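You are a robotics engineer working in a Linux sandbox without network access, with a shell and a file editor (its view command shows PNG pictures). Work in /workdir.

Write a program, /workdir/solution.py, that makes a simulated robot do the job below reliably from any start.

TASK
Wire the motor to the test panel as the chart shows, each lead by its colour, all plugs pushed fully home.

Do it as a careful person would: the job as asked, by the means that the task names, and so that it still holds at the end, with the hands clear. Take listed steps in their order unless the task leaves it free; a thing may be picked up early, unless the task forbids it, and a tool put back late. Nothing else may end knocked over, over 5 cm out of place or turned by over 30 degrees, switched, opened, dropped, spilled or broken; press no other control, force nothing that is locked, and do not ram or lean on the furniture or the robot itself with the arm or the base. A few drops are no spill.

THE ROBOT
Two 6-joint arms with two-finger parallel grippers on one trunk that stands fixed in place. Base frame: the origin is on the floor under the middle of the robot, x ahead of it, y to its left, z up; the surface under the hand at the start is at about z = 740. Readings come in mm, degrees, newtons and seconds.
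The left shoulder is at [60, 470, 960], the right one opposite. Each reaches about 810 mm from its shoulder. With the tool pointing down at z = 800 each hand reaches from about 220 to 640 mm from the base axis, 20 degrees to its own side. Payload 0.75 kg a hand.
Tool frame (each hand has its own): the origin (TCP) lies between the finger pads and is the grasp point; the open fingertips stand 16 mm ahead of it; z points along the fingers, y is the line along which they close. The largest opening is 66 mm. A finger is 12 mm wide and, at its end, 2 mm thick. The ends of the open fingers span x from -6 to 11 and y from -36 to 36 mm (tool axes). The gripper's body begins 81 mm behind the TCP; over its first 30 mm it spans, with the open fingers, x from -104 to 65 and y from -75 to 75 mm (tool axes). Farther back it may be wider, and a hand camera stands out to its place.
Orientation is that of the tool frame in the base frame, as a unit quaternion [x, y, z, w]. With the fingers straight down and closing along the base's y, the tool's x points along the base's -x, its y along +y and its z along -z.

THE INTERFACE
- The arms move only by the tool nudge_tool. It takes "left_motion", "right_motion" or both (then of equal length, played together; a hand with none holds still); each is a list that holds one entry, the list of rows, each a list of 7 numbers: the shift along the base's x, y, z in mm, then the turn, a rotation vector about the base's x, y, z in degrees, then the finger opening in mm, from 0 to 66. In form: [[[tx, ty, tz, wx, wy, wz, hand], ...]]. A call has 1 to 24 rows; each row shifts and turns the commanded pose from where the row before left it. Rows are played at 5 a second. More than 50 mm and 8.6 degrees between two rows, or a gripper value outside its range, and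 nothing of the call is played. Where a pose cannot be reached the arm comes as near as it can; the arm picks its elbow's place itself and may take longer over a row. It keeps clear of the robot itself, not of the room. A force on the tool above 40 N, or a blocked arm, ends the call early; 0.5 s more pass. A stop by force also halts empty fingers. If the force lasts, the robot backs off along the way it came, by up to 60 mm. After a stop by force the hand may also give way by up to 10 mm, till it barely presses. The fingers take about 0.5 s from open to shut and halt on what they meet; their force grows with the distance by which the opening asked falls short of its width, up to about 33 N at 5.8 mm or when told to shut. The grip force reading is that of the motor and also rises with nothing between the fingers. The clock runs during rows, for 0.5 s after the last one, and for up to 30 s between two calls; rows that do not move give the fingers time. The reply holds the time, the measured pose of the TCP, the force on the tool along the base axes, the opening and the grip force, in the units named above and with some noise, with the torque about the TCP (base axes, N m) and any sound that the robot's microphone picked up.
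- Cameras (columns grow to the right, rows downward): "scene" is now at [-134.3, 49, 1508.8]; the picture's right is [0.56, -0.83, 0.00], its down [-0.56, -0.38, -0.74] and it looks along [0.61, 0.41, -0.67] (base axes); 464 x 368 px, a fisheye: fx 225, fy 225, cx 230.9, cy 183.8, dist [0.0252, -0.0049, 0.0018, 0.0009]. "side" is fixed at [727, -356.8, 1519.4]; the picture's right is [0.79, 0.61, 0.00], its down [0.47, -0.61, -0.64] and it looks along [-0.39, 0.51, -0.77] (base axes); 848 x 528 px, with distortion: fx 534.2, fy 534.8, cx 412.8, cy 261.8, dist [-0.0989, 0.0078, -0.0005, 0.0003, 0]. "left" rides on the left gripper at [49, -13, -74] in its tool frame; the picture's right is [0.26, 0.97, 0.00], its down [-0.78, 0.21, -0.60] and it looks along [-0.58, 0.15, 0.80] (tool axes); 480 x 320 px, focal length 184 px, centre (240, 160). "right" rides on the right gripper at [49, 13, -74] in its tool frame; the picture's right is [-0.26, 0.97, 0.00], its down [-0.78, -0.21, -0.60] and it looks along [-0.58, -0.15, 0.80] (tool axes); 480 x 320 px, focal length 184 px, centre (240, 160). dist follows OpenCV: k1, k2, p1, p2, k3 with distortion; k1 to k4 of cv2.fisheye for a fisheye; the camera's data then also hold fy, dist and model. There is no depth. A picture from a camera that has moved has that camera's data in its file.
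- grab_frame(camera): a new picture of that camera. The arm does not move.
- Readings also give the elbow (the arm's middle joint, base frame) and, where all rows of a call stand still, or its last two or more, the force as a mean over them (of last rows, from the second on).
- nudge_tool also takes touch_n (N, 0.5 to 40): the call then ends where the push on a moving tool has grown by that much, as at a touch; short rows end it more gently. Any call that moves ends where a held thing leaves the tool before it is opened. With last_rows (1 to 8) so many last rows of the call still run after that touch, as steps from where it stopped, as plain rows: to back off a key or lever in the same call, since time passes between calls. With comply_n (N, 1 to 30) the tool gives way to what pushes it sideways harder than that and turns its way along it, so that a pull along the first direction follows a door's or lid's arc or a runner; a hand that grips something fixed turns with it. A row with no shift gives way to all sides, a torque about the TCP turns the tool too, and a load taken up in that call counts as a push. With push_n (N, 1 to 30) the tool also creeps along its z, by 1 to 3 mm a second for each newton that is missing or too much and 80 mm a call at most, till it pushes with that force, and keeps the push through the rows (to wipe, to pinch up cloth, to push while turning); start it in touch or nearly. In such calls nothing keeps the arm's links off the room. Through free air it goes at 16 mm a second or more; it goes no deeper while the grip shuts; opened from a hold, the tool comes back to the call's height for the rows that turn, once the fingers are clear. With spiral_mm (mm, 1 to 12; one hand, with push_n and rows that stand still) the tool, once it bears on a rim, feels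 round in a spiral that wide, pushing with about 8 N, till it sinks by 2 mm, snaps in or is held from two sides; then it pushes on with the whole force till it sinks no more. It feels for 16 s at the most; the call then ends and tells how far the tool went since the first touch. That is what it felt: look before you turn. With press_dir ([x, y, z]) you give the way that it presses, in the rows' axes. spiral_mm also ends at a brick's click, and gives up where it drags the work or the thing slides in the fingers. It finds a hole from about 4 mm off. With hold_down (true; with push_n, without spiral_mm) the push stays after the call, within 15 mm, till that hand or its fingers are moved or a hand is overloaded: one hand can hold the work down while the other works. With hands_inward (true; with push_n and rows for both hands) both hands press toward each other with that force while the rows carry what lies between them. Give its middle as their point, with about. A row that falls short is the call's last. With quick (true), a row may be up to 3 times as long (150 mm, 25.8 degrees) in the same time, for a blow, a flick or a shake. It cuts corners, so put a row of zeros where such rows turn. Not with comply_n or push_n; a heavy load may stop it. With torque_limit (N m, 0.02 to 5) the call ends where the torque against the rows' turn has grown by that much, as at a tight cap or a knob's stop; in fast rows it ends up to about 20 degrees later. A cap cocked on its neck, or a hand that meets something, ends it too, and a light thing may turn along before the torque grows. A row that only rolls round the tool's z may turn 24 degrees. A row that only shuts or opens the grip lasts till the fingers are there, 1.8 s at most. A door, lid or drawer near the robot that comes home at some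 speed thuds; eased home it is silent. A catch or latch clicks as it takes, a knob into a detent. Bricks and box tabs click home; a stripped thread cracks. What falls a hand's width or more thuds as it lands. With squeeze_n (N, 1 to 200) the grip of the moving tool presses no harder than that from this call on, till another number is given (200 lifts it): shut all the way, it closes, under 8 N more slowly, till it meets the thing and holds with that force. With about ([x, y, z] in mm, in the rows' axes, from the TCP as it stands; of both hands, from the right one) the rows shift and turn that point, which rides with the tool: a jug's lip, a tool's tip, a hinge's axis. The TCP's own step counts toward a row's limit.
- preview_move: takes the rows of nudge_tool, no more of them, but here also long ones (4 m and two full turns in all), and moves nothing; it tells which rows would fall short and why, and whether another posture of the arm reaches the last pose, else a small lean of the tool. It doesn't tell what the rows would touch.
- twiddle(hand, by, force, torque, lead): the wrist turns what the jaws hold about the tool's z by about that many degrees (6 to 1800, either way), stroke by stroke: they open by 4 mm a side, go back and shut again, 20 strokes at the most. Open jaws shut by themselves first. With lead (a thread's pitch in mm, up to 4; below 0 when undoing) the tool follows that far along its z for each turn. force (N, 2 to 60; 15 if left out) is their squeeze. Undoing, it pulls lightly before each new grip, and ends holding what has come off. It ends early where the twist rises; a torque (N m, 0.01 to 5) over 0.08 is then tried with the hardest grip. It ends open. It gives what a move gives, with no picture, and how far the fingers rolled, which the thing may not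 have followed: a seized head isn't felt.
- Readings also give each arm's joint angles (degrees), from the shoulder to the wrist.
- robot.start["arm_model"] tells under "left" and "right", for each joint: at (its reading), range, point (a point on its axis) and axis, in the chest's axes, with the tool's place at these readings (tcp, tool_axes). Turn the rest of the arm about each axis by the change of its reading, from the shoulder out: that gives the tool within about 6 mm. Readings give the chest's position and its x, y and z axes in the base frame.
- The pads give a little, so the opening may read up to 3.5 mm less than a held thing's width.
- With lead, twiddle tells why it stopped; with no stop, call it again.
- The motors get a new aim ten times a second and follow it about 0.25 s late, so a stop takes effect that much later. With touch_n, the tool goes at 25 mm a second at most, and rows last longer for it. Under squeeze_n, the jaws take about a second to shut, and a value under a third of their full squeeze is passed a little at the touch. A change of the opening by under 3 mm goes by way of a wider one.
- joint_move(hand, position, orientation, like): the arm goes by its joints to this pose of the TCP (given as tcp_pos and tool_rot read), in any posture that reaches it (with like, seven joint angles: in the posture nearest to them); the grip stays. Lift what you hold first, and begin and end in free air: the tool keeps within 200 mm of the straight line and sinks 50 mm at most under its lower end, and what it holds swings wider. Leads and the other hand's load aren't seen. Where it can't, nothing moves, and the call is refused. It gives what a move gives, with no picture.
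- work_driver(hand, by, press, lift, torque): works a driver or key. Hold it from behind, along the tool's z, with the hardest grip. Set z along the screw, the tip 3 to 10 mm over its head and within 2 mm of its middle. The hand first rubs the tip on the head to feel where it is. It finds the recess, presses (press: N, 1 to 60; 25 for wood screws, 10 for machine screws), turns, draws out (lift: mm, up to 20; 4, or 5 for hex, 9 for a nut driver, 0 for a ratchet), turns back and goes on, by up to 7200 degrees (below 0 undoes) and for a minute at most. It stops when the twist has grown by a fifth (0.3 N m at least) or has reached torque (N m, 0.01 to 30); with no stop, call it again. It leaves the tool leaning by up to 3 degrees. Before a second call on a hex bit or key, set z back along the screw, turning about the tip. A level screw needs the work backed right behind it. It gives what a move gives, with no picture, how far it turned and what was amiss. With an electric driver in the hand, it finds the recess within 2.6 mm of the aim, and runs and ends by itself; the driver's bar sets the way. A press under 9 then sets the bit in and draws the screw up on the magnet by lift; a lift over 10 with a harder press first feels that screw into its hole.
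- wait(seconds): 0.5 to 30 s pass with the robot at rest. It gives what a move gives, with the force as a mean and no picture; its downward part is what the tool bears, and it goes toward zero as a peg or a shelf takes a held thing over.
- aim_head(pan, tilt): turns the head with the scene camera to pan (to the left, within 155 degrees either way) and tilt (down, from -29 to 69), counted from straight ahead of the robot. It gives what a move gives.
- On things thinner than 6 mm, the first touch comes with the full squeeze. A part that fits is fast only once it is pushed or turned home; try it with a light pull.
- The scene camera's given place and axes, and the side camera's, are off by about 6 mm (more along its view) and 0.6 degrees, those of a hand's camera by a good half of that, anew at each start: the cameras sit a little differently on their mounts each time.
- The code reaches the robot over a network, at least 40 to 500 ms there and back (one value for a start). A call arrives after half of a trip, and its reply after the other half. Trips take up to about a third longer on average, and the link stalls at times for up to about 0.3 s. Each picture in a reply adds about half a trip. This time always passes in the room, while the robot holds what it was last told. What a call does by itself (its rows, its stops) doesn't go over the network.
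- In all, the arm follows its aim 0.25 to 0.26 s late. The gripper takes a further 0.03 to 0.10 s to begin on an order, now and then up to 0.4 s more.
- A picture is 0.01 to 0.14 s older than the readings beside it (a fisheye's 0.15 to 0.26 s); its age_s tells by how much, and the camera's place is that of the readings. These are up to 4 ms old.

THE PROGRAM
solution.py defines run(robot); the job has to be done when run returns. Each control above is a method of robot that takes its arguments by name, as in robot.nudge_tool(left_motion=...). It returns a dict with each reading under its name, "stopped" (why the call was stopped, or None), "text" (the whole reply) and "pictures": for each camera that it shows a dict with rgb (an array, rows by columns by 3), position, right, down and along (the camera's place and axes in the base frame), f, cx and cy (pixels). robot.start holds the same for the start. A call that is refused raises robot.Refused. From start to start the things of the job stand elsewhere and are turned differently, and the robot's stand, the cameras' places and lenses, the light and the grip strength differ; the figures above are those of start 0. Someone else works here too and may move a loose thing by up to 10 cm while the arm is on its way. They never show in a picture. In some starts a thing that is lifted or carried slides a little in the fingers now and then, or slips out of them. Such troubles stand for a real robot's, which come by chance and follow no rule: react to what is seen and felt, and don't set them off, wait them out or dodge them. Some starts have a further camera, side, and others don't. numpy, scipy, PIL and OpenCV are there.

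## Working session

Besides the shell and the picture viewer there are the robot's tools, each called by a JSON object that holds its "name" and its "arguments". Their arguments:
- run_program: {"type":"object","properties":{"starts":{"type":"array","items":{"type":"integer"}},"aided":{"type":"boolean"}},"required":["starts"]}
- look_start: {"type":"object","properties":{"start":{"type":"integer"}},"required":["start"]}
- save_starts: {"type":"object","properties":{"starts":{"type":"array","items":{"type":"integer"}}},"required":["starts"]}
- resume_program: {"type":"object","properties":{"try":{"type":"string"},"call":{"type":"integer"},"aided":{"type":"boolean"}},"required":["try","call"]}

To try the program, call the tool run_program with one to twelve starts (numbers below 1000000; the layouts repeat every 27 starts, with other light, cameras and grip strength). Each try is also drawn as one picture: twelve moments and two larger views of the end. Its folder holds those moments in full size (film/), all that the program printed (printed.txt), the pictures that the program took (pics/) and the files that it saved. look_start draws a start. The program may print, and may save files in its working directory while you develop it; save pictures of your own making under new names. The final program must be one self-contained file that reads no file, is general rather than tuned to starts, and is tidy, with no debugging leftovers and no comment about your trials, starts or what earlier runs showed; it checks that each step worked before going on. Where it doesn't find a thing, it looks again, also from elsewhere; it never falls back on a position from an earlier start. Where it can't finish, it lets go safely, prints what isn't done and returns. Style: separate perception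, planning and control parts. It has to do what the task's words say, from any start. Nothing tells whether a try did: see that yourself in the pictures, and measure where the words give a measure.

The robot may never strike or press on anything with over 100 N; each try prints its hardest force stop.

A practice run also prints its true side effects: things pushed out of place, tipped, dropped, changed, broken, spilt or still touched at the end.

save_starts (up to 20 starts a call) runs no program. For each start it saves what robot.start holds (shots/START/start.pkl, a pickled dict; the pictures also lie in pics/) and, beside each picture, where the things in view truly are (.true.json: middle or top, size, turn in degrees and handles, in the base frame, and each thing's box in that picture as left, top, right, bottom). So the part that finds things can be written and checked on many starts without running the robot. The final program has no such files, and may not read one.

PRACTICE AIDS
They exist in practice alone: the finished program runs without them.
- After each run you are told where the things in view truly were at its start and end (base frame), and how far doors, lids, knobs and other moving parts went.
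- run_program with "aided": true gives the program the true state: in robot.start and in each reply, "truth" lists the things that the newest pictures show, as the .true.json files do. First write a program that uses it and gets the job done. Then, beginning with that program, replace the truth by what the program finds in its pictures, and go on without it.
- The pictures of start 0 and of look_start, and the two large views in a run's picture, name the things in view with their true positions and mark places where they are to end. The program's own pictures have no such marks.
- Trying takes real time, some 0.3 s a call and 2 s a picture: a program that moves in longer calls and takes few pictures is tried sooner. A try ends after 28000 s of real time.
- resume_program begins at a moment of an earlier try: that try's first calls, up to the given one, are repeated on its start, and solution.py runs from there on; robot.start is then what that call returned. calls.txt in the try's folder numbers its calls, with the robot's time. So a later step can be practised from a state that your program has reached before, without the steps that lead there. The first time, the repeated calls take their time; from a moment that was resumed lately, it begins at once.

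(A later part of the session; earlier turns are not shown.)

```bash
class Wiring:
    """Looks, picks, plugs in and checks, with one hand over the bench at a time."""

    def __init__(self, robot):
        self.robot, self.bench, self.calibration = robot, Bench(), Calibration()
        self.arms = {hand: Arm(robot, hand, self.calibration.offsets[hand]) for hand in SIDE}
        self.mounts = {hand: nominal_mount(hand) for hand in SIDE}
        self.mats = {}
        self.arm = None           # the one that is over the bench

    # ---- moving and looking

    def use(self, hand):
        if self.arm is not self.arms[hand]:
            self.park()
            self.arm = self.arms[hand]

    def park(self):
        if self.arm:
            self.go(PARKED[self.arm.hand])
            self.arm = None

    def go(self, goal, opening=None, lowest=CRUISE_Z, step=45.0):
        arm = self.arm
        route = plan_route(self.bench, arm.hand, arm.command, goal, max(opening or 0, arm.width), lowest)
        return not arm.travel(route, step, opening=opening).stopped

    def picture(self):
        arm = self.arm
        picture = self.robot.grab_frame(camera=arm.hand)["pictures"][arm.hand]
        return HandView(picture, arm.hand, arm.reading, arm.width, self.mounts[arm.hand])

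    def view(self, thing=None):
        """A picture of the working hand, placed by a unit in it if one is named: (view, that unit's fit)."""
        view = self.picture()
        self.calibration.place(view)
        fit = thing and self.calibration.observe(view, thing, self.bench.free_sockets)
        self.bench.read_colours(view, self.mats[view.hand])
        if fit: note('   fit', thing.name, fit.good, '%.0f/%d' % (fit.support, fit.in_view), self.arm.pose.step_to(view.tool), np.array(list(fit.rings.values())))  # dev
        return view, fit

    def look_at(self, target, eye, hand=None):
        """A view of a place from about target + eye, by the given hand if that can get there."""
        plans = {name: plan_look(self.bench, name, arm.command, target, np.array(eye, float)) for name, arm in self.arms.items()}
        hand = min(plans, key=lambda name: plans[name][0] - 3 * (name == hand))
        if plans[hand][1] is None:
            return None
        self.use(hand)
        self.go(plans[hand][1], opening=66, lowest=890)
        nearest = min(self.bench.units, key=lambda thing: box_distance(thing.pose.to_local(target), thing.deck))
        view = self.view(nearest)[0]
        self.bench.note_leads(view)
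        return view

    # ---- the panel and the motor

    def find_units(self, things):
        """Finds units with the head's camera, the hands out of its way."""
        self.park()
        for pan, tilt in ((3, 52), (-18, 46), (22, 46)):
            self.robot.aim_head(pan=pan, tilt=tilt)
            view = View(self.robot.grab_frame(camera="scene")["pictures"]["scene"])
            for thing in list(things):
                score, pose = search_unit(view, thing)
                note('scene', thing.name, score, pose and pose.at)  # dev
                if score > 0.58:
                    thing.pose = pose
                    self.calibration.doubt(thing, 10, 2)
                    things = [other for other in things if other is not thing]
            if not things:
                return True
        return False

    def calibrate(self, hand):
        """Shows a hand's camera the units from several sides, to learn its mount and the arm's offsets."""
        bench, side, views = self.bench, SIDE[hand], []
        self.use(hand)
        outer, inner = (bench.socket(name) for name in (("AMMETER IN", "SUPPLY NEUTRAL") if side > 0 else ("FIELD OUT", "LAMP OUT")))
        for target, eye, heading in ((outer - [90, 0, 0], (-30, 0, 270), 190), (outer + [10, 0, 0], (-150, 0, 170), 150),
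                                     (inner - [60, 0, 0], (-50, 0, 250), 240), (inner - [90, -40 * side, 0], (-30, -50 * side, 270), 100)):
            headings = [side * (heading + aside) for aside in (0, 25, -25, 50)]
            tool = plan_look(bench, hand, PARKED[hand].turned(about_z(side * (heading - 180)), PARKED[hand].at),
                             target, np.array(eye, float), headings)[1]
            if tool and self.go(tool, opening=66, lowest=890):
                views.append(self.picture())
        self.mounts[hand] = fit_mount(hand, views)
        for view in views:
            view.remount(self.mounts[hand])
            for thing in bench.units[::int(side)]:
                fit = self.calibration.observe(view, thing, bench.free_sockets)
                if fit: note('   cal', thing.name, fit.good, '%.0f/%d' % (fit.support, fit.in_view), self.calibration.offsets[hand])  # dev
        for view in views:
            self.calibration.place(view)
        self.mats[hand] = mat_colour(views, bench.panel)
        return views

    def survey(self):
        for hand, arm in self.arms.items():
            arm.travel([arm.command.shifted(UP * max(0, 980 - arm.command.at[2])), PARKED[hand]], opening=66)
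        if not self.find_units(self.bench.units):
            return False
        views = self.calibrate("right") + self.calibrate("left")
        for view in views:
            self.bench.read_colours(view, self.mats[view.hand])
            self.bench.note_leads(view)
        for colour in CHART:
            self.bench.loose[colour] = find_plugs(views, colour, self.bench)[:2]
            tell(colour, self.bench.loose[colour])  # dev
        for view in views: show(view, sum(self.bench.loose.values(), []), 'survey')  # dev
        return True

    # ---- finding a plug

    def places_to_look(self, colour, sockets):
        """Where a loose plug of a colour should be, then all along the bench."""
        bench = self.bench
        anchors = [bench.socket(name) - [60, 0, DECK_HEIGHT] for name in CHART[colour] if name in bench.seated]
        if bench.loose[colour]:
            last = np.mean([plug.middle for plug in bench.loose[colour]], axis=0)
            for anchor in anchors:
                span = 60 + 0.55 * np.linalg.norm(np.subtract(*map(bench.socket, CHART[colour])))
                last = anchor + unit(last - anchor) * min(np.linalg.norm(last - anchor), span)
            yield last
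        yield from anchors
        rows = bench.panel.pose.to_world(grid([-170, -30], np.arange(-480, 330, 160), [-DECK_HEIGHT]))
        yield from sorted(rows, key=lambda place: abs(place[1] - bench.socket(sockets[0])[1]))

    def locate(self, colour, sockets):
        """The loose plugs of a colour as they lie now, and the views that show them."""
        bench = self.bench
        wanted = sum(name not in bench.seated for name in CHART[colour])
        expected = choose_plug(bench, bench.loose[colour], sockets)
        hand = expected[2].hand if expected else None
        for place in self.places_to_look(colour, sockets):
            view = self.look_at(place, (-70, 0, 270), hand)
            plugs = find_plugs([view], colour, bench)[:wanted] if view else []
            if view: tell(colour, plugs); show(view, plugs, 'look')  # dev
            if plugs:
                views, hand = [view], view.hand
                if len(plugs) < wanted or any(plug.score < 0.6 or abs(plug.axis[2]) > 0.01 for plug in plugs):
                    views += filter(None, [self.look_at(plugs[0].middle, (-40, 110 * SIDE[hand], 220), hand)])
                    plugs = find_plugs(views, colour, bench)[:wanted]
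                    tell(colour, plugs); show(views[-1], plugs, 'look2')  # dev
                if plugs:
                    bench.loose[colour] = plugs
                    return plugs, views
            hand = self.arm and self.arm.hand
        return [], []

    # ---- picking up and putting down

    def see_again(self, colour, plug, views):
        """Adds a view to those of a plug and finds it anew; where they disagree, the new view counts alone."""
        views = views[-2:] + [self.view()[0]]
        plugs = [refine_plug(views, colour, plug, self.bench)]
        if min(plugs[0].score, joint_scores(views[-1:], colour, plugs[0].tip[None], plugs[0].axis[None])[0]) < 0.5:
            views = views[-1:]
            plugs = find_plugs(views, colour, self.bench)
        plug = min(plugs, key=lambda other: np.linalg.norm(other.middle - plug.middle), default=None)
        tell(colour, [plug] if plug else []); show(views[-1], plugs, 'again%d' % len(views))  # dev
        return plug, views

    def pick(self, colour, plug, socket, grasp, views, shunned):
        """Takes a plug: the grasp as it came out, or None if the hand is empty."""
        self.use(grasp.hand)
        arm, bench = self.arm, self.bench
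        if not self.go(grasp.tool.shifted(-grasp.onward * 70), opening=44, lowest=880):
            return None
        for _ in range(4):
            plug, views = self.see_again(colour, plug, views)
            if not plug:
                return None
            renewed = make_grasp(bench, arm.hand, plug, grasp.style, grasp.opening)
            if renewed and grasp_strain(bench, renewed) < np.inf:
                renewed.direct = grasp.direct
            else:
                renewed = plan_grasp(bench, plug, socket, [arm.hand], shunned)[1]
            if not renewed:
                return None
            grasp, step = renewed, arm.pose.step_to(renewed.tool)
            ahead = step[:3] @ grasp.onward
            aside, twist = np.linalg.norm(step[:3] - grasp.onward * ahead), np.linalg.norm(step[3:])
            note('   pick', grasp.style, 'ahead %.1f aside %.1f twist %.1f' % (ahead, aside, twist))  # dev
            if ahead < 35 and aside < 5 and twist < 10:
                break
            if aside > 25 or twist > 30:
                arm.shift(UP * 30)
                self.go(grasp.tool.shifted(-grasp.onward * 70), lowest=830)
            else:
                arm.arrive(grasp.tool.shifted(-grasp.onward * 24), grasp.onward, opening=grasp.opening)
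        else:
            return None
        arm.trim(grasp.hold.middle, plug.middle - grasp.onward * 19, grasp.onward, 1.5)
        ahead = (plug.middle - arm.pose.to_world(grasp.hold.middle)) @ grasp.onward
        arm.shift(grasp.onward * (ahead + 1.5), step=6)
        note('   down', plug.middle - arm.pose.to_world(grasp.hold.middle), 'F', arm.force)  # dev
        arm.grip(0)
        held = plug.placed(arm.pose.inverse())
        axis = unit(held.axis * [1, 0, 1])
        grasp.hold = Plug(held.middle * [1, 0, 1] + axis * BODY_MIDDLE, axis)
        note('   shut', arm.width, 'F', arm.force, 'middle', held.middle)  # dev
        if arm.width < 7:
            arm.grip(grasp.opening)
        arm.shift(-grasp.onward * 38, step=10)
        if self.holding():
            view = self.view()[0]
            before = grasp.hold  # dev
            grasp.hold = fit_hold(view, colour, grasp.hold, 1.0)
            tell_hold(self, view, colour, before, grasp.hold)  # dev
            return grasp
        arm.shift(UP * 30, opening=30)
        return None

    def holding(self):
        return self.arm.opening == 0 and self.arm.width > 7

    def put_down(self, colour, hold, socket):
        """Lays the held plug on the table, where it can be taken for its socket."""
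        arm = self.arm
        tool = plan_put_down(self.bench, arm.hand, arm.pose, hold, colour, socket)
        note('put down', tool and (hold.placed(tool).middle, heading_of(hold.placed(tool).axis)))  # dev
        if tool and self.go(tool.shifted(UP * 35), lowest=790, step=30):
            low = min(hold.placed(arm.pose).middle[2] - BODY_RADIUS, hand_points(arm.pose, 12)[0][:, 2].min())
            arm.arrive(Pose(tool.at * [1, 1, 0] + UP * (arm.pose.at[2] - low + TABLE_Z + 1), tool.axes), -UP)
        self.bench.loose[colour] = [hold.placed(arm.pose)]
        arm.grip(26)
        arm.shift(UP * 50)

    # ---- plugging in

    def line_up(self, colour, hold, socket, heading):
        """Brings the held plug's pin just over its socket: (hold, the socket as the arm reckons it), or None."""
        arm, bench, thing = self.arm, self.bench, self.bench.unit_of(socket)
        target = bench.socket(socket)
        for _ in range(4):
            arm.arrive(upright_pose(hold, target + UP * 13, heading), -UP)
            if not self.holding():
                return None
            if thing is bench.motor:
                self.calibration.doubt(thing, 1.5, 0.7)
            view, fit = self.view(thing)
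            before = hold  # dev
            hold = max((fit_hold(view, colour, hold, doubt) for doubt in (0.4, 3.0)),
                       key=lambda found: found.score - 0.01 * np.linalg.norm(found.tip - hold.tip))
            tell_hold(self, view, colour, before, hold, socket)  # dev
            if not (fit and fit.good):
                continue
            seen = hold.placed(view.tool)
            miss = bench.socket(socket) - seen.tip
            target = arm.pose.to_world(hold.tip) + miss
            note('   miss', miss, 'tilt %.1f' % angle_between(seen.axis, -UP))  # dev
            if np.linalg.norm(miss[:2]) < 7 and angle_between(seen.axis, -UP) < 5:
                arm.trim(hold.tip, target + UP * 7, -UP, 0.6)
                return hold, target
        return None

    def push_in(self, hold, mouth):
        """Lowers the pin into the socket and pushes till it snaps or is held up: (whether it snapped, depth)."""
        arm = self.arm
        inward = unit((arm.kinematics.shoulder - mouth) * [1, 1, 0])

        def depth():
            return mouth[2] - arm.pose.to_world(hold.tip)[2]
        outcome = arm.shift(UP * (depth() - 5), step=2.5)
        told, eased = 5.0, 0.0
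        while True:
            note('   push told %.0f depth %.1f' % (told, depth()), 'side', (arm.pose.to_world(hold.tip) - mouth)[:2], 'F', arm.force, outcome.heard)  # dev
            behind = told - depth()
            if "snap" in outcome.heard or outcome.stopped or behind > (9 if depth() < 5 else 15) or depth() > PIN_LENGTH + 6:
                return "snap" in outcome.heard, depth()
            outcome = arm.shift(-UP * 5 + inward * (0.35 * behind - eased), step=2.5)
            told, eased = told + 5, 0.35 * behind

    def let_go(self):
        arm = self.arm
        arm.relax()
        arm.grip(22)
        arm.shift(-arm.command.axes[:, 2] * 55, step=14)

    def insert(self, colour, hold, socket):
        """Carries the held plug to its socket and pushes it home; the hand ends empty."""
        arm, bench = self.arm, self.bench
        heading = plan_insertion(bench, arm.hand, hold, socket, arm.pose)[1]
        note('insert', socket, heading)  # dev
        if heading is not None:
            hover = upright_pose(hold, bench.socket(socket) + UP * 34, heading)
            self.go(hover, lowest=hover.at[2], step=30)
            for _ in range(3):
                lined_up = self.holding() and self.line_up(colour, hold, socket, heading)
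                if not lined_up:
                    break
                hold, mouth = lined_up
                snapped, depth = self.push_in(hold, mouth)
                if snapped:
                    self.let_go()
                    bench.seated[socket] = colour
                    view = self.view(bench.unit_of(socket))[0]; show(view, [bench.home(socket)], 'home'); tell(colour, [bench.home(socket)])  # dev
                    return True
                view = self.view(bench.unit_of(socket))[0]; tell_hold(self, view, colour, hold, hold, socket)  # dev
                arm.relax()
                arm.shift(UP * (depth + 18), step=6)
        if self.holding():
            self.put_down(colour, hold, socket)
        else:
            arm.shift(UP * 30, opening=30)
        return False

    def connect(self, colour, sockets):
        """Gets a loose plug of a colour into one of the sockets."""
        shunned = []
        for _ in range(5):
            plugs, views = self.locate(colour, sockets)
            choice = choose_plug(self.bench, plugs, sockets, shunned)
            if not choice:
                note('NO GRASP' if plugs else 'NOT FOUND', colour)  # dev
                return False
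            plug, socket, grasp = choice
            note('PICK', colour, socket, grasp.hand, grasp.style, grasp.opening, grasp.direct, plug.middle)  # dev
            taken = self.pick(colour, plug, socket, grasp, views, shunned)
            if not taken:
                shunned.append((grasp.hand, grasp.style))
                note('MISSED', colour)  # dev
                continue
            self.bench.loose[colour] = [other for other in plugs if other is not plug]
            if not taken.direct or taken.hold.score < 0.35:
                self.put_down(colour, taken.hold, socket)
            elif self.insert(colour, taken.hold, socket):
                note('HOME', colour, socket)  # dev
                return True
            else: note('FAILED', colour, socket)  # dev
        return False

    def run(self):
        if not self.survey():
            print("Not done: the panel or the motor could not be found.")
            return
        for colour, sockets in WIRING_ORDER:
            self.connect(colour, [name for name in sockets if name not in self.bench.seated])
            if _L.clock > LIMIT: break  # dev
        self.park()
        print("free:", self.bench.free_sockets)


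def run(robot):
    Wiring(robot).run()
E
cat > dev/wrap.py <<'E'


# ---- dev wrapper (not part of the final program)
import pickle as _pk, time as _tm, traceback as _tb
np.set_printoptions(precision=1, suppress=True, linewidth=200)
class _Log:
    def __init__(s, r):
        s._r = r; s.start = r.start; s.Refused = r.Refused; s.n = 0; s.clock = r.start.get('clock', 0); s.t0 = _tm.time(); s.truth = None
        s.f = open('log.pkl', 'wb'); s._put(('start', {}, r.start)); s.notes = open('notes.txt', 'w'); s.shown = open('shown.pkl', 'wb'); s.brief = []
    def _put(s, e):
        _pk.dump(e, s.f); s.f.flush()
    def __getattr__(s, name):
        f = getattr(s._r, name)
        def g(**k):
            if s.clock > LIMIT + 200: raise TimeoutError
            t = _tm.time(); r = f(**k); r['wall'] = _tm.time() - t; s.n += 1; s.clock = r.get('clock', s.clock)
            s.truth = r.get('truth')
            s._put((name, k, r))
            if r.get('stopped') or r.get('heard') or any('out of reach' in a for a in r):
                note('   !', r.get('stopped'), r.get('heard'), [(a, r[a]) for a in r if 'out of reach' in a])
            return r
        return g
_run = run
_L = None
def note(*a):
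    print('[%d %.0fs]' % (_L.n, _L.clock), *a, file=_L.notes, flush=True)
    if a[0] in ('MISSED', 'FAILED', 'NO GRASP', 'NOT FOUND', 'LOOSE'): _L.brief.append('%s %s@%d' % (a[0], a[1], _L.n))
def _true(colour): return [(np.array(t['centre']), t.get('tilt')) for t in _L.truth or [] if t['name'] == colour + ' plug']
def _err(colour, p):
    T = _true(colour)
    if not T: return ''
    c, tilt = min(T, key=lambda t: np.linalg.norm(t[0] - p.at(28.))); return 'true %s tilt %s err %s' % (c, tilt, p.at(28.) - c)
def tell(colour, plugs):
    for p in plugs: note('  ', colour, p.middle, 'hd %.0f dip %.0f sc %.2f cr %.2f' % (heading_of(p.axis), -np.degrees(np.arcsin(p.axis[2])), p.score, p.crowding), _err(colour, p))
    if not plugs: note('  ', colour, 'none', _true(colour))
def tell_hold(w, v, colour, a, b, socket=None):
    ang = lambda h: np.degrees(np.arctan2(h.axis[0], h.axis[2])); d = b.tip - a.tip
    note('   hold w %.1f tip' % w.arm.width, b.tip, 'slant %.1f->%.1f along %.1f across %.1f sc %.2f' % (ang(a), ang(b), d @ a.axis, d @ np.cross(a.axis, [0, 1, 0]), b.score), _err(colour, b.placed(v.tool)))
    show(v, [b.placed(v.tool)], 'hold', socket and round_edge(w.bench.socket(socket), RING_RADIUS, 16).points)
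def show(v, plugs, label, pts=None):
    L = []
    for pl in plugs:
        sd = unit(np.cross(pl.axis, pl.middle - v.camera.at)); o = [(0, 2), (18, 2), (18, 6), (46, 6), (56, 2.5)]
        L.append(v.project(np.array([pl.at(s) + sd * t for s, t in o] + [pl.at(s) - sd * t for s, t in o[::-1]])))
    if pts is not None: L.append(v.project(pts))
    _pk.dump((_L.n, label, cv2.imencode('.jpg', v.rgb[..., ::-1].astype('u1'), [1, 92])[1], L), _L.shown); _L.shown.flush()
def run(robot):
    global _L
    _L = _Log(robot)
    try: _run(_L)
    except Exception: print(_tb.format_exc()[-900:]); note(_tb.format_exc())
    finally:
        _L.f.close(); print(_L.brief, 'wall %.0f cpu %.0f' % (_tm.time() - _L.t0, _tm.process_time()))
E
cat > build.sh <<'E'
#!/bin/bash
# build.sh [sim-time limit] [extra dev file]: dev build with logging wrapper
cat src/*.py $2 dev/wrap.py > solution.py; echo "LIMIT = ${1:-1200}" >> solution.py; python3 -m py_compile solution.py && wc -l solution.py
E
cat > sh.py <<'E'
# sh.py run lo hi [crop] : montage of the annotated views between calls lo and hi
import sys,pickle,cv2,numpy as np,glob
from mont import mont
run=glob.glob('runs/*'+sys.argv[1])[-1] if '_' in sys.argv[1] else sorted(glob.glob('runs/*_start'+sys.argv[1]))[-1]
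lo,hi=int(sys.argv[2]),int(sys.argv[3]); mode=sys.argv[4] if len(sys.argv)>4 else ''
f=open(run+'/shown.pkl','rb'); ims=[];lab=[]
while True:
    try: n,l,j,L=pickle.load(f)
    except Exception: break
    if lo<=n<=hi and (len(sys.argv)<6 or l.startswith(tuple(sys.argv[5].split(',')))):
        k=2 if mode=='z' else 1
        im=cv2.resize(cv2.imdecode(j,1),None,fx=k,fy=k,interpolation=cv2.INTER_CUBIC)
        for u in L:
            if np.abs(u).max()<3000: cv2.polylines(im,[np.round(((u+.5)*k-.5)*8).astype('i4')],True,(255,0,255),1,cv2.LINE_AA,3)
        ims.append(im[:200*k,140*k:340*k] if mode in('z','c') else im); lab.append(f'{n} {l}')
mont(ims,min(len(ims),{'z':4,'c':8}.get(mode,4)),'tmp/a.png',.75 if mode=='s' else 1,lab)
E
./build.sh 150
cat > dev/t10.py <<'E'
exec(open('/workdir/dev/load.py').read())
for s in (2,3,5):
    P,U,C,sv=replay(f'010_start{s}'); B=Bench(); B.panel.pose,B.motor.pose=U[0].pose,U[1].pose
    print({n:[np.round(plan_insertion(B,h,make_hold(50),n)[0],1).item() for h in SIDE] for n in B.free_sockets})
    V=[p['v'] for p in P if p['v'].camera.axes[2,2]<-.5]
    for v in V: B.read_colours(v,mat_colour([w for w in V if w.hand==v.hand],B.panel)); B.note_leads(v)
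    for c,S in WIRING_ORDER[1:3]+WIRING_ORDER[4:]:
        t=time.time(); F=find_plugs(V,c,B)[:2]; t1=time.time(); ch=choose_plug(B,F,S); t2=time.time()
        if not ch: print(c,len(F),None); continue
        p,n,g=ch; print(c,len(F),n,p.middle,g.hand,g.style,g.opening,g.direct,'%.1f %.1f'%(t1-t,t2-t1))
        if not g.direct:
            T=plan_put_down(B,g.hand,g.tool,g.hold,c,n); h=g.hold.placed(T); print('    ',h.middle,heading_of(p.axis),heading_of(h.axis),time.time()-t2)
        t=time.time(); L=plan_look(B,g.hand,PARKED[g.hand],p.middle,np.array([-70,0,270.])); r=plan_route(B,g.hand,PARKED[g.hand],L[1],66); print('      look',round(L[0],1),[x.at.round().tolist() for x in r],round(time.time()-t,2))
E
python3 dev/t10.py
```

```text
1599 solution.py
{'AMMETER OUT': [0.2, inf], 'AMMETER IN': [0.0, inf], 'SUPPLY LIVE': [0.0, inf], 'SUPPLY NEUTRAL': [0.0, inf], 'LAMP IN': [0.0, 0.2], 'LAMP OUT': [0.0, 0.0], 'ROTOR OUT': [0.6, 0.0], 'ROTOR IN': [1.8, 0.0], 'FIELD OUT': [inf, 0.0], 'FIELD IN': [inf, 0.0]}
red 2 SUPPLY LIVE [375.8  287.61 746.  ] left (50, 0, -12) 24.0 True 4.0 1.0
      look 0.1 [[330.0, 520.0, 1000.0], [345.0, 268.0, 938.0], [345.0, 268.0, 938.0]] 0.02
green 2 ROTOR IN [ 323.76 -154.79  746.  ] right (50, 0, 0) 24.0 True 4.1 0.1
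      look 0.1 [[330.0, -520.0, 1000.0], [293.0, -136.0, 938.0], [293.0, -136.0, 938.0]] 0.02
blue 2 LAMP OUT [251.5   27.55 749.15] right (50, 0, 0) 24.0 True 2.8 0.0
      look 0.5 [[330.0, -520.0, 1000.0], [178.0, 34.0, 930.0], [178.0, 34.0, 930.0]] 0.03
black 2 ROTOR OUT [ 274.15 -273.56  746.  ] right (50, 0, 0) 24.0 True 3.1 0.0
      look 0.1 [[330.0, -520.0, 1000.0], [243.0, -254.0, 938.0], [243.0, -254.0, 938.0]] 0.02
yellow 2 LAMP IN [255.53 410.34 752.64] left (50, 0, 0) 24.0 True 3.5 0.0
      look 0.0 [[330.0, 520.0, 1000.0], [232.0, 403.0, 946.0], [232.0, 403.0, 946.0]] 0.02
black 2 SUPPLY NEUTRAL [ 274.15 -273.56  746.  ] right (75, 0, 0) 24.0 False 3.1 1.0
     [ 285. -115.  746.] -99.86144684358172 -99.86144684358172 1.2156243324279785
      look 0.1 [[330.0, -520.0, 1000.0], [243.0, -254.0, 938.0], [243.0, -254.0, 938.0]] 0.02
yellow 2 AMMETER OUT [255.53 410.34 752.64] left (50, 0, 0) 24.0 True 3.5 0.0
      look 0.0 [[330.0, 520.0, 1000.0], [232.0, 403.0, 946.0], [232.0, 403.0, 946.0]] 0.02
blue 2 FIELD IN [290.31  47.1  748.35] right (50, 0, 0) 24.0 True 2.7 0.0
      look 0.5 [[330.0, -520.0, 1000.0], [267.0, 41.0, 942.0], [267.0, 41.0, 942.0]] 0.02
{'AMMETER OUT': [0.0, inf], 'AMMETER IN': [0.0, inf], 'SUPPLY LIVE': [0.0, inf], 'SUPPLY NEUTRAL': [0.0, inf], 'LAMP IN': [inf, 0.4], 'LAMP OUT': [inf, 0.0], 'ROTOR OUT': [inf, 0.0], 'ROTOR IN': [inf, 0.0], 'FIELD OUT': [inf, 0.0], 'FIELD IN': [inf, 0.0]}
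red 2 AMMETER IN [457.97 321.41 746.  ] left (50, 0, 0) 24.0 True 2.2 0.1
      look 0.0 [[330.0, 520.0, 1000.0], [434.0, 314.0, 940.0], [434.0, 314.0, 940.0]] 0.02
green 2 FIELD OUT [ 471.63 -343.68  743.31] right (50, 0, 0) 24.0 True 1.2 0.1
      look 0.0 [[330.0, -520.0, 1000.0], [448.0, -336.0, 937.0], [448.0, -336.0, 937.0]] 0.02
blue 2 LAMP OUT [451.66  81.76 746.  ] right (50, 0, 0) 24.0 True 2.3 0.0
      look 1.1 [[330.0, -520.0, 1000.0], [397.0, 56.0, 932.0], [397.0, 56.0, 932.0]] 0.03
black 2 ROTOR OUT [ 383.86 -218.29  746.  ] right (50, 0, 0) 24.0 True 2.1 0.0
      look 0.1 [[330.0, -520.0, 1000.0], [353.0, -199.0, 938.0], [353.0, -199.0, 938.0]] 0.02
yellow 2 LAMP IN [351.77 236.84 746.  ] left (75, 0, 0) 24.0 False 2.0 0.9
     [390.56  35.   746.  ] -120.22811994275908 19.771880057240917 5.455655574798584
      look 0.1 [[330.0, 520.0, 1000.0], [321.0, 218.0, 938.0], [321.0, 218.0, 938.0]] 0.02
black 2 SUPPLY NEUTRAL [ 383.86 -218.29  746.  ] right (75, 0, 0) 24.0 False 2.0 1.0
     [ 370.56 -140.    746.  ] -75.18690948684736 -55.186909486847355 2.748272180557251
      look 0.1 [[330.0, -520.0, 1000.0], [353.0, -199.0, 938.0], [353.0, -199.0, 938.0]] 0.02
yellow 2 AMMETER OUT [388.4  211.98 746.  ] left (50, 0, 0) 24.0 True 2.0 0.0
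      look 0.1 [[330.0, 520.0, 1000.0], [358.0, 193.0, 938.0], [358.0, 193.0, 938.0]] 0.02
blue 2 FIELD IN [451.66  81.76 746.  ] right (50, 0, 0) 24.0 True 2.2 0.0
      look 1.1 [[330.0, -520.0, 1000.0], [397.0, 56.0, 932.0], [397.0, 56.0, 932.0]] 0.03
{'AMMETER OUT': [0.0, inf], 'AMMETER IN': [0.0, inf], 'SUPPLY LIVE': [0.0, inf], 'SUPPLY NEUTRAL': [0.0, 1.6], 'LAMP IN': [0.0, 0.0], 'LAMP OUT': [0.1, 0.0], 'ROTOR OUT': [1.9, 0.0], 'ROTOR IN': [inf, 0.0], 'FIELD OUT': [inf, 0.0], 'FIELD IN': [inf, 0.0]}
red 2 AMMETER IN [377.02 354.49 746.  ] left (50, 0, 0) 24.0 True 3.5 0.8
      look 0.1 [[330.0, 520.0, 1000.0], [353.0, 347.0, 940.0], [353.0, 347.0, 940.0]] 0.02
green 2 FIELD OUT [ 353.41 -325.94  746.  ] right (50, 0, 0) 24.0 True 3.1 0.0
      look 0.1 [[330.0, -520.0, 1000.0], [323.0, -307.0, 938.0], [323.0, -307.0, 938.0]] 0.02
blue 2 LAMP OUT [269.17 -13.36 746.  ] right (50, 0, 12) 24.0 True 3.7 0.0
      look 0.1 [[330.0, -520.0, 1000.0], [238.0, 6.0, 938.0], [238.0, 6.0, 938.0]] 0.03
black 1 ROTOR OUT [ 210.9  -145.19  746.  ] right (50, -22, -24) 24.0 True 2.6 0.3
      look 0.1 [[330.0, -520.0, 1000.0], [169.0, -119.0, 935.0], [169.0, -119.0, 935.0]] 0.02
yellow 2 LAMP IN [263.46 311.33 748.4 ] left (50, 0, 0) 24.0 True 3.8 0.0
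      look 0.1 [[330.0, 520.0, 1000.0], [233.0, 292.0, 940.0], [233.0, 292.0, 940.0]] 0.01
black 1 SUPPLY NEUTRAL [ 210.9  -145.19  746.  ] left (50, -22, -24) 24.0 True 2.6 0.7
      look 1.0 [[330.0, 520.0, 1000.0], [144.0, -126.0, 929.0], [144.0, -126.0, 929.0]] 0.04
yellow 2 AMMETER OUT [227.32 284.1  746.  ] left (50, 0, 0) 24.0 True 3.7 0.0
      look 0.1 [[330.0, 520.0, 1000.0], [185.0, 258.0, 935.0], [185.0, 258.0, 935.0]] 0.02
blue 2 FIELD IN [269.17 -13.36 746.  ] right (50, 0, 12) 24.0 True 2.8 0.0
      look 0.1 [[330.0, -520.0, 1000.0], [238.0, 6.0, 938.0], [238.0, 6.0, 938.0]] 0.01
```

```bash
cd /workdir && ls && wc -l src/* && cat build.sh && cat dev/wrap.py
```

```text
__pycache__
build.sh
dev
mont.py
pics
runs
sh.py
shots
solution.py
src
start0
tmp
v.sh
  213 src/10_geometry.py
   56 src/20_view.py
   70 src/21_edges.py
   66 src/22_hand.py
  153 src/24_units.py
  188 src/26_plugs.py
   88 src/28_bench.py
  248 src/30_planning.py
  112 src/40_arm.py
  351 src/50_task.py
 1545 total
#!/bin/bash
# build.sh [sim-time limit] [extra dev file]: dev build with logging wrapper
cat src/*.py $2 dev/wrap.py > solution.py; echo "LIMIT = ${1:-1200}" >> solution.py; python3 -m py_compile solution.py && wc -l solution.py


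# ---- dev wrapper (not part of the final program)
import pickle as _pk, time as _tm, traceback as _tb
np.set_printoptions(precision=1, suppress=True, linewidth=200)
class _Log:
    def __init__(s, r):
        s._r = r; s.start = r.start; s.Refused = r.Refused; s.n = 0; s.clock = r.start.get('clock', 0); s.t0 = _tm.time(); s.truth = None
        s.f = open('log.pkl', 'wb'); s._put(('start', {}, r.start)); s.notes = open('notes.txt', 'w'); s.shown = open('shown.pkl', 'wb'); s.brief = []
    def _put(s, e):
        _pk.dump(e, s.f); s.f.flush()
    def __getattr__(s, name):
        f = getattr(s._r, name)
        def g(**k):
            if s.clock > LIMIT + 200: raise TimeoutError
            t = _tm.time(); r = f(**k); r['wall'] = _tm.time() - t; s.n += 1; s.clock = r.get('clock', s.clock)
            s.truth = r.get('truth')
            s._put((name, k, r))
            if r.get('stopped') or r.get('heard') or any('out of reach' in a for a in r):
                note('   !', r.get('stopped'), r.get('heard'), [(a, r[a]) for a in r if 'out of reach' in a])
            return r
        return g
_run = run
_L = None
def note(*a):
    print('[%d %.0fs]' % (_L.n, _L.clock), *a, file=_L.notes, flush=True)
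    if a[0] in ('MISSED', 'FAILED', 'NO GRASP', 'NOT FOUND', 'LOOSE'): _L.brief.append('%s %s@%d' % (a[0], a[1], _L.n))
def _true(colour): return [(np.array(t['centre']), t.get('tilt')) for t in _L.truth or [] if t['name'] == colour + ' plug']
def _err(colour, p):
    T = _true(colour)
    if not T: return ''
    c, tilt = min(T, key=lambda t: np.linalg.norm(t[0] - p.at(28.))); return 'true %s tilt %s err %s' % (c, tilt, p.at(28.) - c)
def tell(colour, plugs):
    for p in plugs: note('  ', colour, p.middle, 'hd %.0f dip %.0f sc %.2f cr %.2f' % (heading_of(p.axis), -np.degrees(np.arcsin(p.axis[2])), p.score, p.crowding), _err(colour, p))
    if not plugs: note('  ', colour, 'none', _true(colour))
def tell_hold(w, v, colour, a, b, socket=None):
    ang = lambda h: np.degrees(np.arctan2(h.axis[0], h.axis[2])); d = b.tip - a.tip
    note('   hold w %.1f tip' % w.arm.width, b.tip, 'slant %.1f->%.1f along %.1f across %.1f sc %.2f' % (ang(a), ang(b), d @ a.axis, d @ np.cross(a.axis, [0, 1, 0]), b.score), _err(colour, b.placed(v.tool)))
    show(v, [b.placed(v.tool)], 'hold', socket and round_edge(w.bench.socket(socket), RING_RADIUS, 16).points)
def show(v, plugs, label, pts=None):
    L = []
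    for pl in plugs:
        sd = unit(np.cross(pl.axis, pl.middle - v.camera.at)); o = [(0, 2), (18, 2), (18, 6), (46, 6), (56, 2.5)]
        L.append(v.project(np.array([pl.at(s) + sd * t for s, t in o] + [pl.at(s) - sd * t for s, t in o[::-1]])))
    if pts is not None: L.append(v.project(pts))
    _pk.dump((_L.n, label, cv2.imencode('.jpg', v.rgb[..., ::-1].astype('u1'), [1, 92])[1], L), _L.shown); _L.shown.flush()
def run(robot):
    global _L
    _L = _Log(robot)
    try: _run(_L)
    except Exception: print(_tb.format_exc()[-900:]); note(_tb.format_exc())
    finally:
        _L.f.close(); print(_L.brief, 'wall %.0f cpu %.0f' % (_tm.time() - _L.t0, _tm.process_time()))
```

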